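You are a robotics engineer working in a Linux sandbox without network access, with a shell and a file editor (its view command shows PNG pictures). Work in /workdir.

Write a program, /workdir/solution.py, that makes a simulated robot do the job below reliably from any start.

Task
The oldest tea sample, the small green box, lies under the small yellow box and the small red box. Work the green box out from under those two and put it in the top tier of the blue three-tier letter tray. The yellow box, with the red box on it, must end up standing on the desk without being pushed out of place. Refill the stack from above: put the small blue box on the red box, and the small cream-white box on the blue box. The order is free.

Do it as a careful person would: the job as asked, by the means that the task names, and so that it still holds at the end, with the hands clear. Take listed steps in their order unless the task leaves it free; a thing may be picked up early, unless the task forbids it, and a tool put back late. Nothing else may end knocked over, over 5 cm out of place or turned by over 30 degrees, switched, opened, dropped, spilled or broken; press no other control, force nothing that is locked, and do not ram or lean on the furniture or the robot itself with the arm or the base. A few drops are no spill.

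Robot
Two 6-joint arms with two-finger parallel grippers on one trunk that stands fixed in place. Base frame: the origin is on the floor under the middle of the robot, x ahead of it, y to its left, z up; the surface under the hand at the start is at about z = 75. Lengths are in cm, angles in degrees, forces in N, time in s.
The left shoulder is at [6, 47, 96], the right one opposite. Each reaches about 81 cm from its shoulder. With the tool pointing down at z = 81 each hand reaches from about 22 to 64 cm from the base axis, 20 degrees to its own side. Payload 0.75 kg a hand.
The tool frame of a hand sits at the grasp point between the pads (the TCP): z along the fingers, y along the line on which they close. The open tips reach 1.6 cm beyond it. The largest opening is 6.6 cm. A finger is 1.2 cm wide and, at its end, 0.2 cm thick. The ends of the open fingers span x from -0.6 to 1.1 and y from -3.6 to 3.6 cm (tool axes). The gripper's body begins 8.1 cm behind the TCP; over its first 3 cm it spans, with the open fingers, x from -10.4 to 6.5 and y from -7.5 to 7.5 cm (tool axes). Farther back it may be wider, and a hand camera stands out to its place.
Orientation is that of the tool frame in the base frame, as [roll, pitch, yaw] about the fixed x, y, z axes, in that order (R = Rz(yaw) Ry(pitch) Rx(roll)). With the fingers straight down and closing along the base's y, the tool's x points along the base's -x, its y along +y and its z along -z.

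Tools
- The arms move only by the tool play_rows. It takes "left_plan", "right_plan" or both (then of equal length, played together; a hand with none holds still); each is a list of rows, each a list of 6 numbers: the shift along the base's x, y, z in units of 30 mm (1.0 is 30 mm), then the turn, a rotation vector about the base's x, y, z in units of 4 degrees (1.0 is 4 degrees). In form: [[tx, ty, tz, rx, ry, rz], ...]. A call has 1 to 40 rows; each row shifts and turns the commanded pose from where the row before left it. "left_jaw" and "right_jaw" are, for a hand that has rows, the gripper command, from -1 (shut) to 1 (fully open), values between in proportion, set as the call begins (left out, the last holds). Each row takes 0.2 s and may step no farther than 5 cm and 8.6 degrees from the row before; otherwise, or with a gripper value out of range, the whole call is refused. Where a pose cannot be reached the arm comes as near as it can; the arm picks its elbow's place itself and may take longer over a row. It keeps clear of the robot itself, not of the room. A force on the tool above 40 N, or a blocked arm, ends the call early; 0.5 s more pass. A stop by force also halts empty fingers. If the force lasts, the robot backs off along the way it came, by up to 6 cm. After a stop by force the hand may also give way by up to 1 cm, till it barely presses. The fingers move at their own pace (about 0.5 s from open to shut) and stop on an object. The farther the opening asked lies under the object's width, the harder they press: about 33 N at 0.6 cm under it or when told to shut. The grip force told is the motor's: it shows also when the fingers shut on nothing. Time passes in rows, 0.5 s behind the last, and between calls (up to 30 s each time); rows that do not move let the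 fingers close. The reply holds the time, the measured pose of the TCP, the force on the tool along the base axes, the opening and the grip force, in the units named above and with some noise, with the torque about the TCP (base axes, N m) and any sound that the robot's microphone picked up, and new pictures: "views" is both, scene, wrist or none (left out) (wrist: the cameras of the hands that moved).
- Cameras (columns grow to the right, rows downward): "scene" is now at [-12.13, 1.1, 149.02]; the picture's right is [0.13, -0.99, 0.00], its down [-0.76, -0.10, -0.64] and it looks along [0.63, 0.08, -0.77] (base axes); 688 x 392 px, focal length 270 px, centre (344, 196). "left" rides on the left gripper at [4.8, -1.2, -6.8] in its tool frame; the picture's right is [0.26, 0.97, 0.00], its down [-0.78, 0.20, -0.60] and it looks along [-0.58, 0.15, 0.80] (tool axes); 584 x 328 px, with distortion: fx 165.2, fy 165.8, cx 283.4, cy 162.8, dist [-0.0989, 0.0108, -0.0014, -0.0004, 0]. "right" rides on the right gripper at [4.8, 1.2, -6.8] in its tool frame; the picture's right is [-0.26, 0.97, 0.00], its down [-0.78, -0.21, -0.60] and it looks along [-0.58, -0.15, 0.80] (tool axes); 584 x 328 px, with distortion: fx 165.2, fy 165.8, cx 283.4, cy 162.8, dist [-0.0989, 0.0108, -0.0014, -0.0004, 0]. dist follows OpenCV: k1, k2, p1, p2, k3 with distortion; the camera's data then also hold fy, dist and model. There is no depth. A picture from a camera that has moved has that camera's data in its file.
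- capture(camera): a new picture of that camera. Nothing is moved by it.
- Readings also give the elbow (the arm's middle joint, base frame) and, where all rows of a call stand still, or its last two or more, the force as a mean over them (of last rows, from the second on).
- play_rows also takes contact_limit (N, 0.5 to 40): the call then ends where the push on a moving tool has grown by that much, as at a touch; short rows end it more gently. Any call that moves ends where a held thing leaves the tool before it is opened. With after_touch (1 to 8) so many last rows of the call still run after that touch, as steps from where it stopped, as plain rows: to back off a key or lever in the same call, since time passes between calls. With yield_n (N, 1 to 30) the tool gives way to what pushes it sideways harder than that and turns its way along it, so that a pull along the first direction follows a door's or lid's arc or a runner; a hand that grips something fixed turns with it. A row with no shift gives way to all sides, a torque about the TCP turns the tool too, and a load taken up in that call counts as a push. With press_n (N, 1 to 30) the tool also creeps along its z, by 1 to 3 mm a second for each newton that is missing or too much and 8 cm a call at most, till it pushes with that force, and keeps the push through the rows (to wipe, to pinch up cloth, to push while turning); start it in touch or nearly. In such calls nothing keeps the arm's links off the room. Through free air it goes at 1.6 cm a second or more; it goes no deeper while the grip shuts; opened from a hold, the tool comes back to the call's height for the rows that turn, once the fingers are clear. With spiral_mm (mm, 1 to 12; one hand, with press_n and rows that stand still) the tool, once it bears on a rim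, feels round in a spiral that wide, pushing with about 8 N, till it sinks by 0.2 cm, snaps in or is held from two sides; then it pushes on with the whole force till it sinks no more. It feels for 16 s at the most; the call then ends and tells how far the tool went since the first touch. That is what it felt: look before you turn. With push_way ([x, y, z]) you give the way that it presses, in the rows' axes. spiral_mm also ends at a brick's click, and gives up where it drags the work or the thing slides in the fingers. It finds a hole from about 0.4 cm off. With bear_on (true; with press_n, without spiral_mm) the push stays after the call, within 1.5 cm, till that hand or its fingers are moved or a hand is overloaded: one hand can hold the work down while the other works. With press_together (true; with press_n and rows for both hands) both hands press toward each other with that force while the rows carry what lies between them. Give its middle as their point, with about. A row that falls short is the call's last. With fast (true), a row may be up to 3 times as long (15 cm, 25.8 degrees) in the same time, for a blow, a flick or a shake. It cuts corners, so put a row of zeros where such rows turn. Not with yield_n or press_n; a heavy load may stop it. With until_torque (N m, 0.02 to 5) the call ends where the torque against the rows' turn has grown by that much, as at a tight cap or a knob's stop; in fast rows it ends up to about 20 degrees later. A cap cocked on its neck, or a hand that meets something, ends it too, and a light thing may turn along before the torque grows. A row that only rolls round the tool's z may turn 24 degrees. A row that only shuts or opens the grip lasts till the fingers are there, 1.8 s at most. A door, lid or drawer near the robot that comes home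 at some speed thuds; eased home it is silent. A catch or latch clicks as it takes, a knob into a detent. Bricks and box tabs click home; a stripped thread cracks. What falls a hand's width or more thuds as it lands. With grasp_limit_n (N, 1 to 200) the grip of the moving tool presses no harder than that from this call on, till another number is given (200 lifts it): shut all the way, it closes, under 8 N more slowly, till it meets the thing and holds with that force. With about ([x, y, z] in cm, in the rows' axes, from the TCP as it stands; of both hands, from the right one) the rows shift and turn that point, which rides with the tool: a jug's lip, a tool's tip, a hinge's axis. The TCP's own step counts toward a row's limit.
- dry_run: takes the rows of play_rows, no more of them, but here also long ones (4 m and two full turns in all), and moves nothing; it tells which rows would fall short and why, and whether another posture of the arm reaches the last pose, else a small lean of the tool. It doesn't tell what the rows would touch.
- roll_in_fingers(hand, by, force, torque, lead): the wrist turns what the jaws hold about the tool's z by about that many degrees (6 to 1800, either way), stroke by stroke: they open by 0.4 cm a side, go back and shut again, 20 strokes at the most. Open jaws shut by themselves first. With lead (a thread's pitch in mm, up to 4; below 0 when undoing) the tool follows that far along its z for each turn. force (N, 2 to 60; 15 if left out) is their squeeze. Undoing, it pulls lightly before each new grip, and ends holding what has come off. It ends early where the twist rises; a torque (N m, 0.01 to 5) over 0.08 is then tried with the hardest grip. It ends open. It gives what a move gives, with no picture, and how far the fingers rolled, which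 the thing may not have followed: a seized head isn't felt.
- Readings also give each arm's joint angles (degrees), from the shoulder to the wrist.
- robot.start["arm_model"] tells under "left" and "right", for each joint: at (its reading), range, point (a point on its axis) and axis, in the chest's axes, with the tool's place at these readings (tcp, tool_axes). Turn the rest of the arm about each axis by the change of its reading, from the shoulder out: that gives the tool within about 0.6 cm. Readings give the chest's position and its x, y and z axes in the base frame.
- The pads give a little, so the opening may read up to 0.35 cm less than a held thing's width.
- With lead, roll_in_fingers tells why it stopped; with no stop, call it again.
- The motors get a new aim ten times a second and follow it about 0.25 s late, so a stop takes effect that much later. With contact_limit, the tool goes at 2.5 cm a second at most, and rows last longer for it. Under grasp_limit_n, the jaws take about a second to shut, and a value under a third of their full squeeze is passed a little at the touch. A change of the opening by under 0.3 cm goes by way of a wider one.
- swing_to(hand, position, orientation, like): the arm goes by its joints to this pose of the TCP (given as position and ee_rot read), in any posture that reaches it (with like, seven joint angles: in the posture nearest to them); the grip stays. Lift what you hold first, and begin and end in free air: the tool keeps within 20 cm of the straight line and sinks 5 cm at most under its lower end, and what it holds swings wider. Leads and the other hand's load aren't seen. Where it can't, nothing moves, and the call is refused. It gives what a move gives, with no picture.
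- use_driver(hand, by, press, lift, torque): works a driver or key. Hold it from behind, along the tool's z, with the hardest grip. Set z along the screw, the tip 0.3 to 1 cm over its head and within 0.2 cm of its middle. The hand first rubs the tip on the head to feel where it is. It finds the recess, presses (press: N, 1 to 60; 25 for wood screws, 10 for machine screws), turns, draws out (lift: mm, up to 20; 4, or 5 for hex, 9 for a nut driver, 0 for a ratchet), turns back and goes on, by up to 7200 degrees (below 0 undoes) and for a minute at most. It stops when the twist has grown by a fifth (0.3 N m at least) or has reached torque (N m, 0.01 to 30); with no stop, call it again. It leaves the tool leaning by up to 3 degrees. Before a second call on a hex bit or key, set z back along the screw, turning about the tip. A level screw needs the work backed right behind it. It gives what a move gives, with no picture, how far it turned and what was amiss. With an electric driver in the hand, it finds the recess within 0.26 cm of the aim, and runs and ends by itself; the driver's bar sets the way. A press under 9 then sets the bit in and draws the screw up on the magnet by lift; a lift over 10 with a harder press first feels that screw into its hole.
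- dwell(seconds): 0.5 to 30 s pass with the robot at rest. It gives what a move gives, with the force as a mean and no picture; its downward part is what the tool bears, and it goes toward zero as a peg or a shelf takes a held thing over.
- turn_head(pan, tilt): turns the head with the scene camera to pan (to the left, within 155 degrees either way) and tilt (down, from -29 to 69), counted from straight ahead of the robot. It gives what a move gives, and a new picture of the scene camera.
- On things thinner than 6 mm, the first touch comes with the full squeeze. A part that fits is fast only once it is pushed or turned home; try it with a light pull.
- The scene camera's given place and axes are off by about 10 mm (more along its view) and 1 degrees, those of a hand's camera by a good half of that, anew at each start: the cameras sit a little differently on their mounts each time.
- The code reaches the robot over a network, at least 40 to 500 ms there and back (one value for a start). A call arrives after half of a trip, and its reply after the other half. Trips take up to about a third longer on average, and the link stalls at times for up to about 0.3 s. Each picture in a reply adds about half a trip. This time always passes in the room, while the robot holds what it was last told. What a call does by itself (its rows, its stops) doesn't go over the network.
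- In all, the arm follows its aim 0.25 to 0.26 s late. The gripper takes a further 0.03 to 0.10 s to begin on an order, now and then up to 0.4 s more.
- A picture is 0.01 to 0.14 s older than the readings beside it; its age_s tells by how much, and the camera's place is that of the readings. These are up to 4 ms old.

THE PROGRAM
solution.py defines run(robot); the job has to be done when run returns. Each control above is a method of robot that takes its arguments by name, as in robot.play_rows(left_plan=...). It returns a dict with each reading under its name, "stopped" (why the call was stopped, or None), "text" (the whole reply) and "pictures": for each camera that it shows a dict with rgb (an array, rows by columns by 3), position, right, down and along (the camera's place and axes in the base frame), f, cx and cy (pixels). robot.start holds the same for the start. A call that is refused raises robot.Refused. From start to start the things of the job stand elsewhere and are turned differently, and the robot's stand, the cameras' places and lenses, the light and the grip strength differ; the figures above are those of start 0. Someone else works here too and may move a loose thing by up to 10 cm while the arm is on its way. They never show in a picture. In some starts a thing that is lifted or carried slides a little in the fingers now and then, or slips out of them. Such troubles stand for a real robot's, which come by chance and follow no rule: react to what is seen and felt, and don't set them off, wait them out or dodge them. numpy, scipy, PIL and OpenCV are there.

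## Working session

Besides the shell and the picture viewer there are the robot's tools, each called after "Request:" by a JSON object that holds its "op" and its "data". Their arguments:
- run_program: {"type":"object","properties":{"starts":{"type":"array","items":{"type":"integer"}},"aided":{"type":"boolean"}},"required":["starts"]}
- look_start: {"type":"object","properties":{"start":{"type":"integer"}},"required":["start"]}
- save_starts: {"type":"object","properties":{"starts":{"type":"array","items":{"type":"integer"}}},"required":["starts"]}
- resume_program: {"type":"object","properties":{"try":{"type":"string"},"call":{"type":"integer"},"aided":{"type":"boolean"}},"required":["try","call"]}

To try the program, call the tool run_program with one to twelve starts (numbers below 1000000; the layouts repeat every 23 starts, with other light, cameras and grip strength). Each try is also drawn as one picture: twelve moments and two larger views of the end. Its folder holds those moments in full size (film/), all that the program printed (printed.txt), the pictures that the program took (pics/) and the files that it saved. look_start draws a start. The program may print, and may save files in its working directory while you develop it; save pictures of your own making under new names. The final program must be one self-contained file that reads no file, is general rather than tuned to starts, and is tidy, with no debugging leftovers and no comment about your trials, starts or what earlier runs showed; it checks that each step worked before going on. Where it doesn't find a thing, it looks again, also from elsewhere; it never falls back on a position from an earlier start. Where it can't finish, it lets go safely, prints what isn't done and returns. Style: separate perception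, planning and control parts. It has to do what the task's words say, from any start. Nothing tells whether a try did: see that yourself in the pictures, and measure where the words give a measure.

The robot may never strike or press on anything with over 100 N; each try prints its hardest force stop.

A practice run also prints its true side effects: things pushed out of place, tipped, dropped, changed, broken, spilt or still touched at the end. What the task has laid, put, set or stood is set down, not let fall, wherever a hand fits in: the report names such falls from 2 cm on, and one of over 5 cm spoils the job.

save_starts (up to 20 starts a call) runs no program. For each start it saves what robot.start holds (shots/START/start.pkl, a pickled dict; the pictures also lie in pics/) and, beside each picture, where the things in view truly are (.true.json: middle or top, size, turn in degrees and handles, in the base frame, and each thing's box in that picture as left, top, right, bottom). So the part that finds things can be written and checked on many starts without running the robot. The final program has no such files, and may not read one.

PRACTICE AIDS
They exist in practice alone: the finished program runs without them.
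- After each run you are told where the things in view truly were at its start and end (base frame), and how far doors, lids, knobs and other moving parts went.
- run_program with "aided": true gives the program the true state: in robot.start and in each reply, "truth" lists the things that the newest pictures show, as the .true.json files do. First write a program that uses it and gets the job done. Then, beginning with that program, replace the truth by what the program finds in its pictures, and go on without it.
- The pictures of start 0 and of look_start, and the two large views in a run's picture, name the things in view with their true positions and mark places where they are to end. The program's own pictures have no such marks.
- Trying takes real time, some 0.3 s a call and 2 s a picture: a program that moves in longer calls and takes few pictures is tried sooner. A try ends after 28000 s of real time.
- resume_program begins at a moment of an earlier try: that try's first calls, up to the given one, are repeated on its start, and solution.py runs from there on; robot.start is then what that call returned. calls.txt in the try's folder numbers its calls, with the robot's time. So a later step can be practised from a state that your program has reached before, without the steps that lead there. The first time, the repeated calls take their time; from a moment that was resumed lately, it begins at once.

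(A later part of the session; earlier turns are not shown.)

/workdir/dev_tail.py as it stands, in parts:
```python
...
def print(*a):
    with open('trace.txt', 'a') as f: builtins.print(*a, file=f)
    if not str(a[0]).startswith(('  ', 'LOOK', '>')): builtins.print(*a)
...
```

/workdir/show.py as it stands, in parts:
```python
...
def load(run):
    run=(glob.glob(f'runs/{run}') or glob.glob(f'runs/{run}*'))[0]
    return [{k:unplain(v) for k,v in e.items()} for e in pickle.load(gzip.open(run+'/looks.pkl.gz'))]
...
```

View /workdir/view/ends.png

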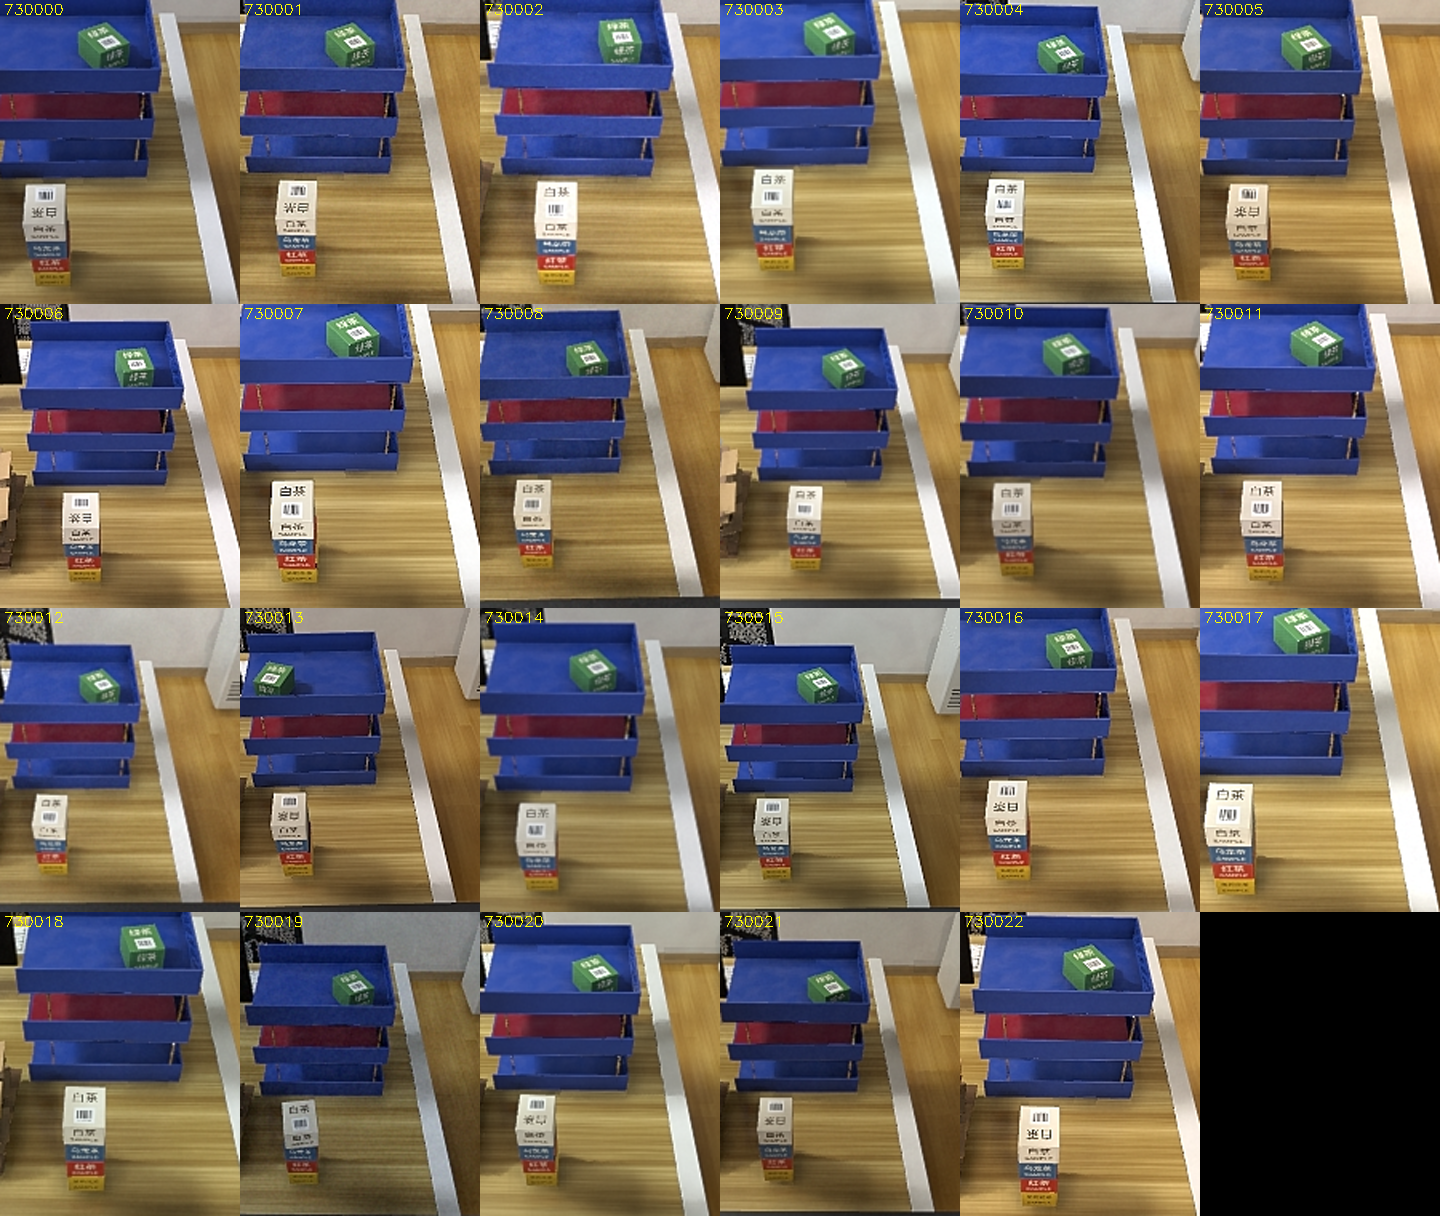

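View /workdir/runs/038_start730013/film.png

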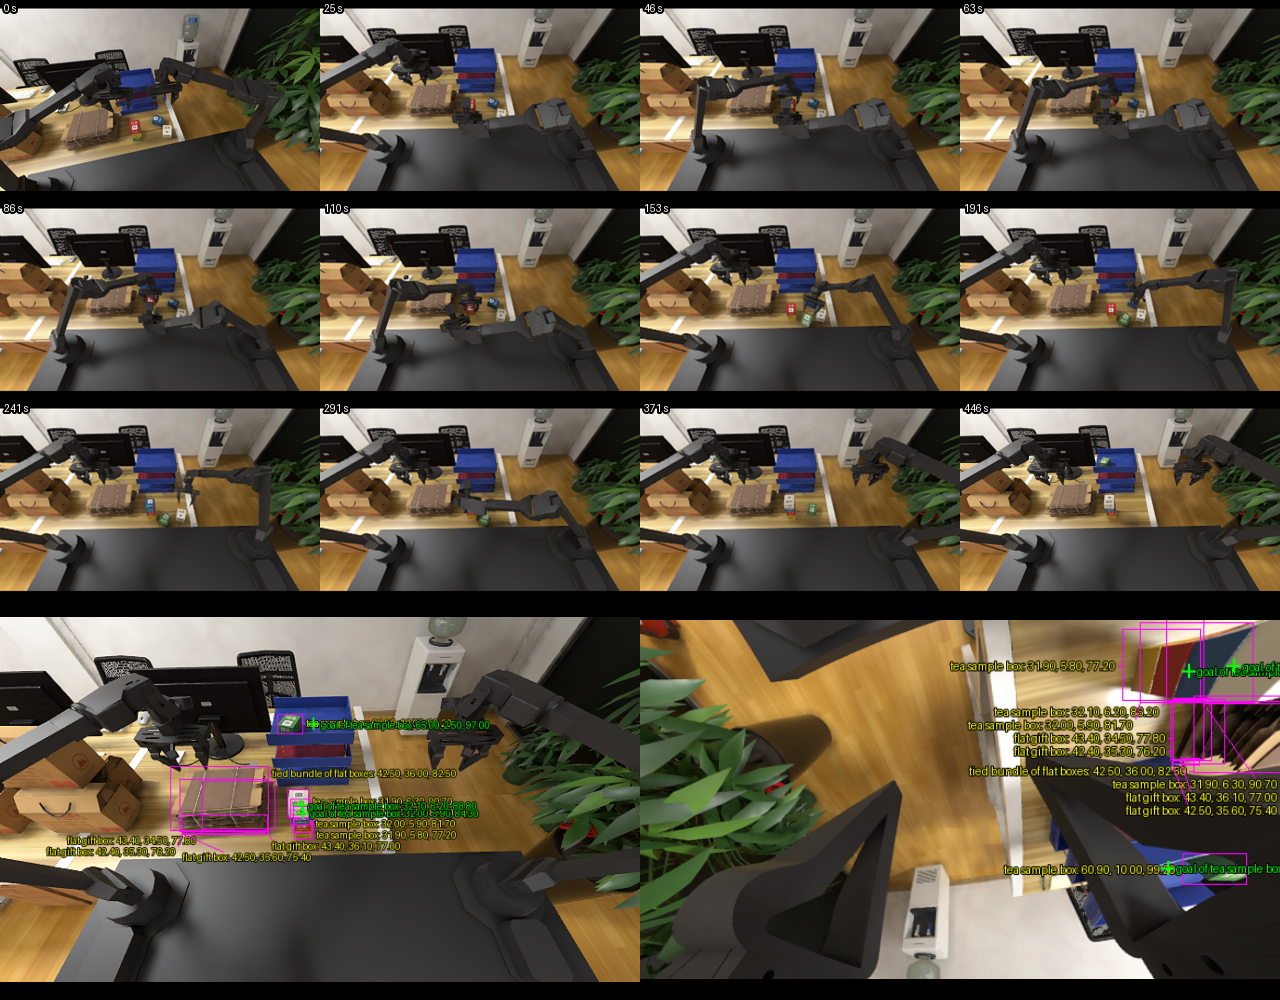

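```bash
cd /workdir; ls runs/038_start730013/pics/*.png | tail -14; python3 - <<'E'
import glob,cv2,numpy as np,json
d='runs/038_start730013/pics/'
fs=sorted(glob.glob(d+'*_left.png'))[-4:]
for f in fs: print(f,json.load(open(f[:-3]+'json'))['position'])
ims=[cv2.imread(f) for f in fs]
s=cv2.imread(sorted(glob.glob(d+'*_scene.png'))[-1]); 
top=np.vstack([np.hstack(ims[:2]),np.hstack(ims[2:])])
c=cv2.resize(s[20:170,100:392],None,fx=4,fy=4,interpolation=cv2.INTER_CUBIC)
cv2.imwrite('view/mon.png',np.vstack([top,c]))
print(open(sorted(glob.glob(d+'*_scene.json'))[-1]).read())
E
```

```text
runs/038_start730013/pics/167_right.png
runs/038_start730013/pics/171_right.png
runs/038_start730013/pics/174_right.png
runs/038_start730013/pics/178_right.png
runs/038_start730013/pics/189_right.png
runs/038_start730013/pics/200_left.png
runs/038_start730013/pics/203_left.png
runs/038_start730013/pics/207_left.png
runs/038_start730013/pics/214_left.png
runs/038_start730013/pics/216_left.png
runs/038_start730013/pics/218_left.png
runs/038_start730013/pics/229_left.png
runs/038_start730013/pics/231_scene.png
runs/038_start730013/pics/233_right.png
runs/038_start730013/pics/214_left.png [39.01, 10.51, 110.82]
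runs/038_start730013/pics/216_left.png [48.53, 14.88, 111.47]
runs/038_start730013/pics/218_left.png [52.43, 13.05, 108.76]
runs/038_start730013/pics/229_left.png [52.34, 12.39, 108.63]
{"position": [-12.27, -0.01, 148.74], "right": [-0.0013, -1.0, 0.0], "down": [-0.789, 0.001, -0.6144], "along": [0.6144, -0.0008, -0.789], "f": 245.3, "cx": 344.0, "cy": 196.0, "age_s": 0.033}
```

View /workdir/view/mon.png

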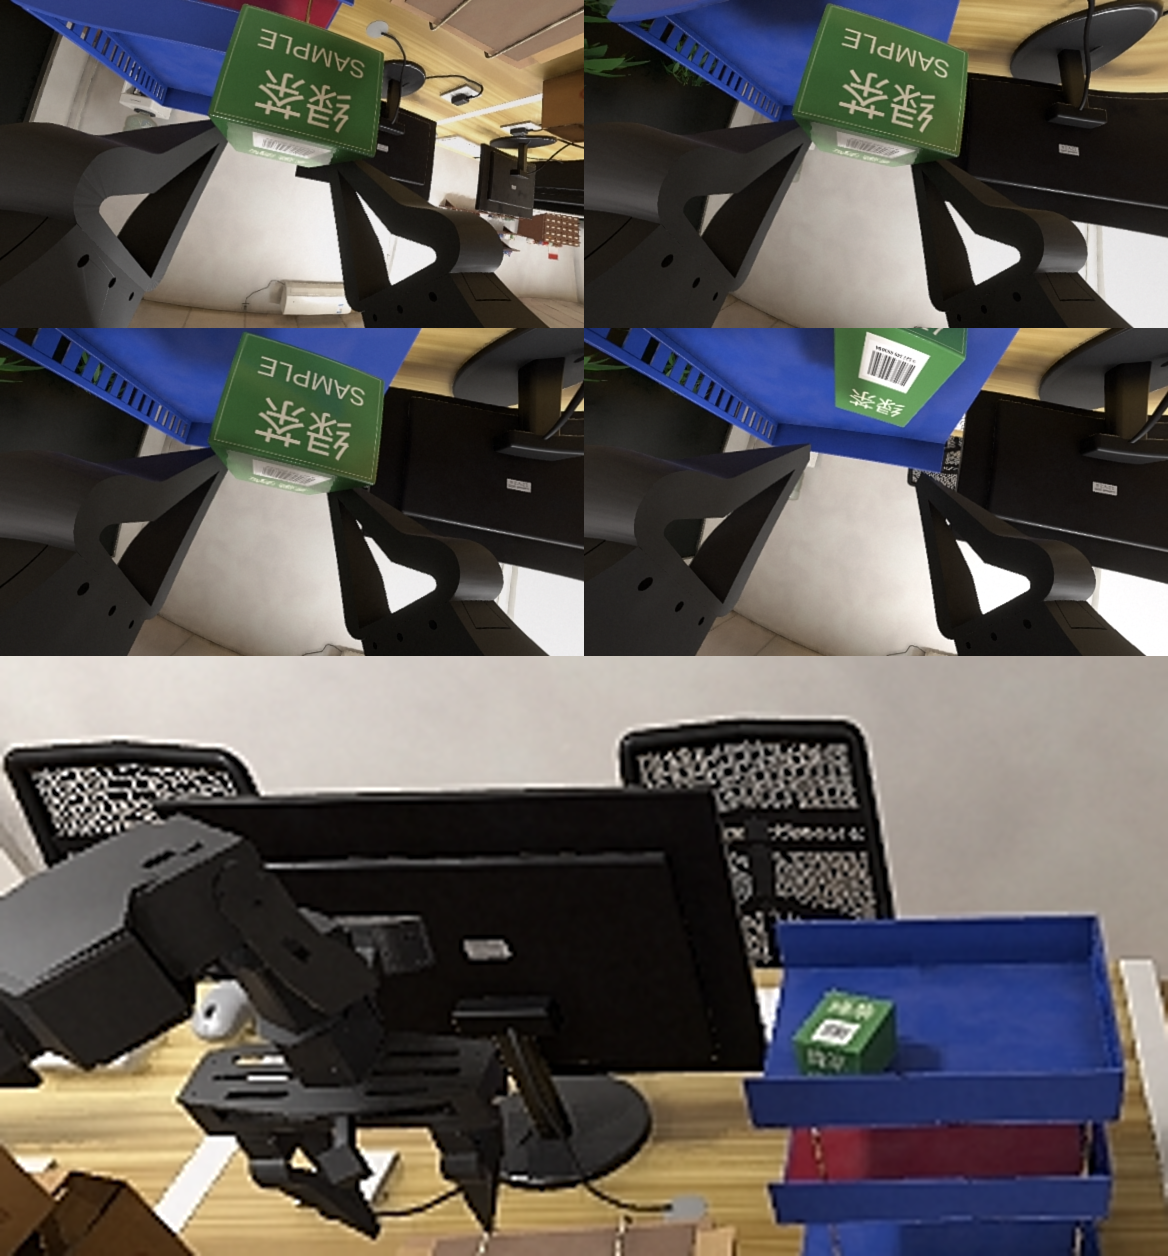

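```bash
cd /workdir; md5sum solution.py runs/037_start730000/solution.py runs/038_start730022/solution.py; python3 - <<'E'
import glob,cv2,numpy as np,json
out=[]
for d in ('runs/038_start730013/pics/','runs/038_start730012/pics/'):
    for f in sorted(glob.glob(d+'*_right.png')):
        p=json.load(open(f[:-3]+'json'))['position']
        if p[2]>104 and p[0]>33: print(f,p); out.append(cv2.imread(f)); break
cv2.imwrite('view/sw.png',np.hstack(out))
E
```

```text
5f1e9169c36b3ce81405a0bb18a1235d  solution.py
5f1e9169c36b3ce81405a0bb18a1235d  runs/037_start730000/solution.py
5f1e9169c36b3ce81405a0bb18a1235d  runs/038_start730022/solution.py
runs/038_start730013/pics/084_right.png [37.62, -10.5, 111.33]
runs/038_start730012/pics/083_right.png [37.74, -9.48, 112.03]
```

View /workdir/view/sw.png

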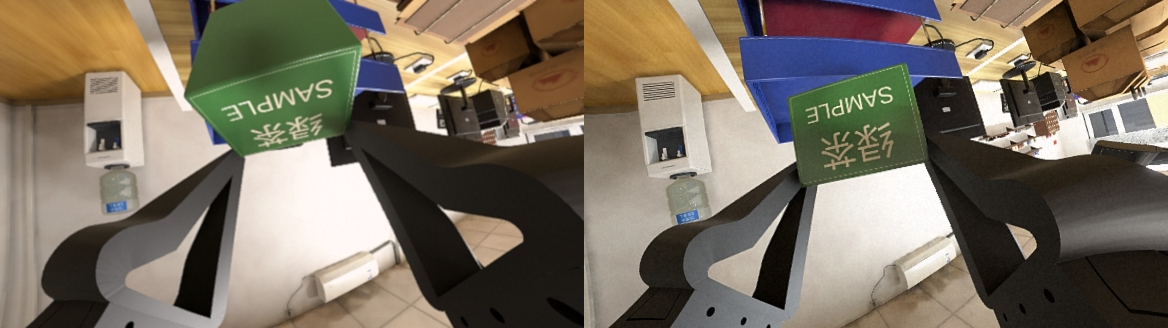

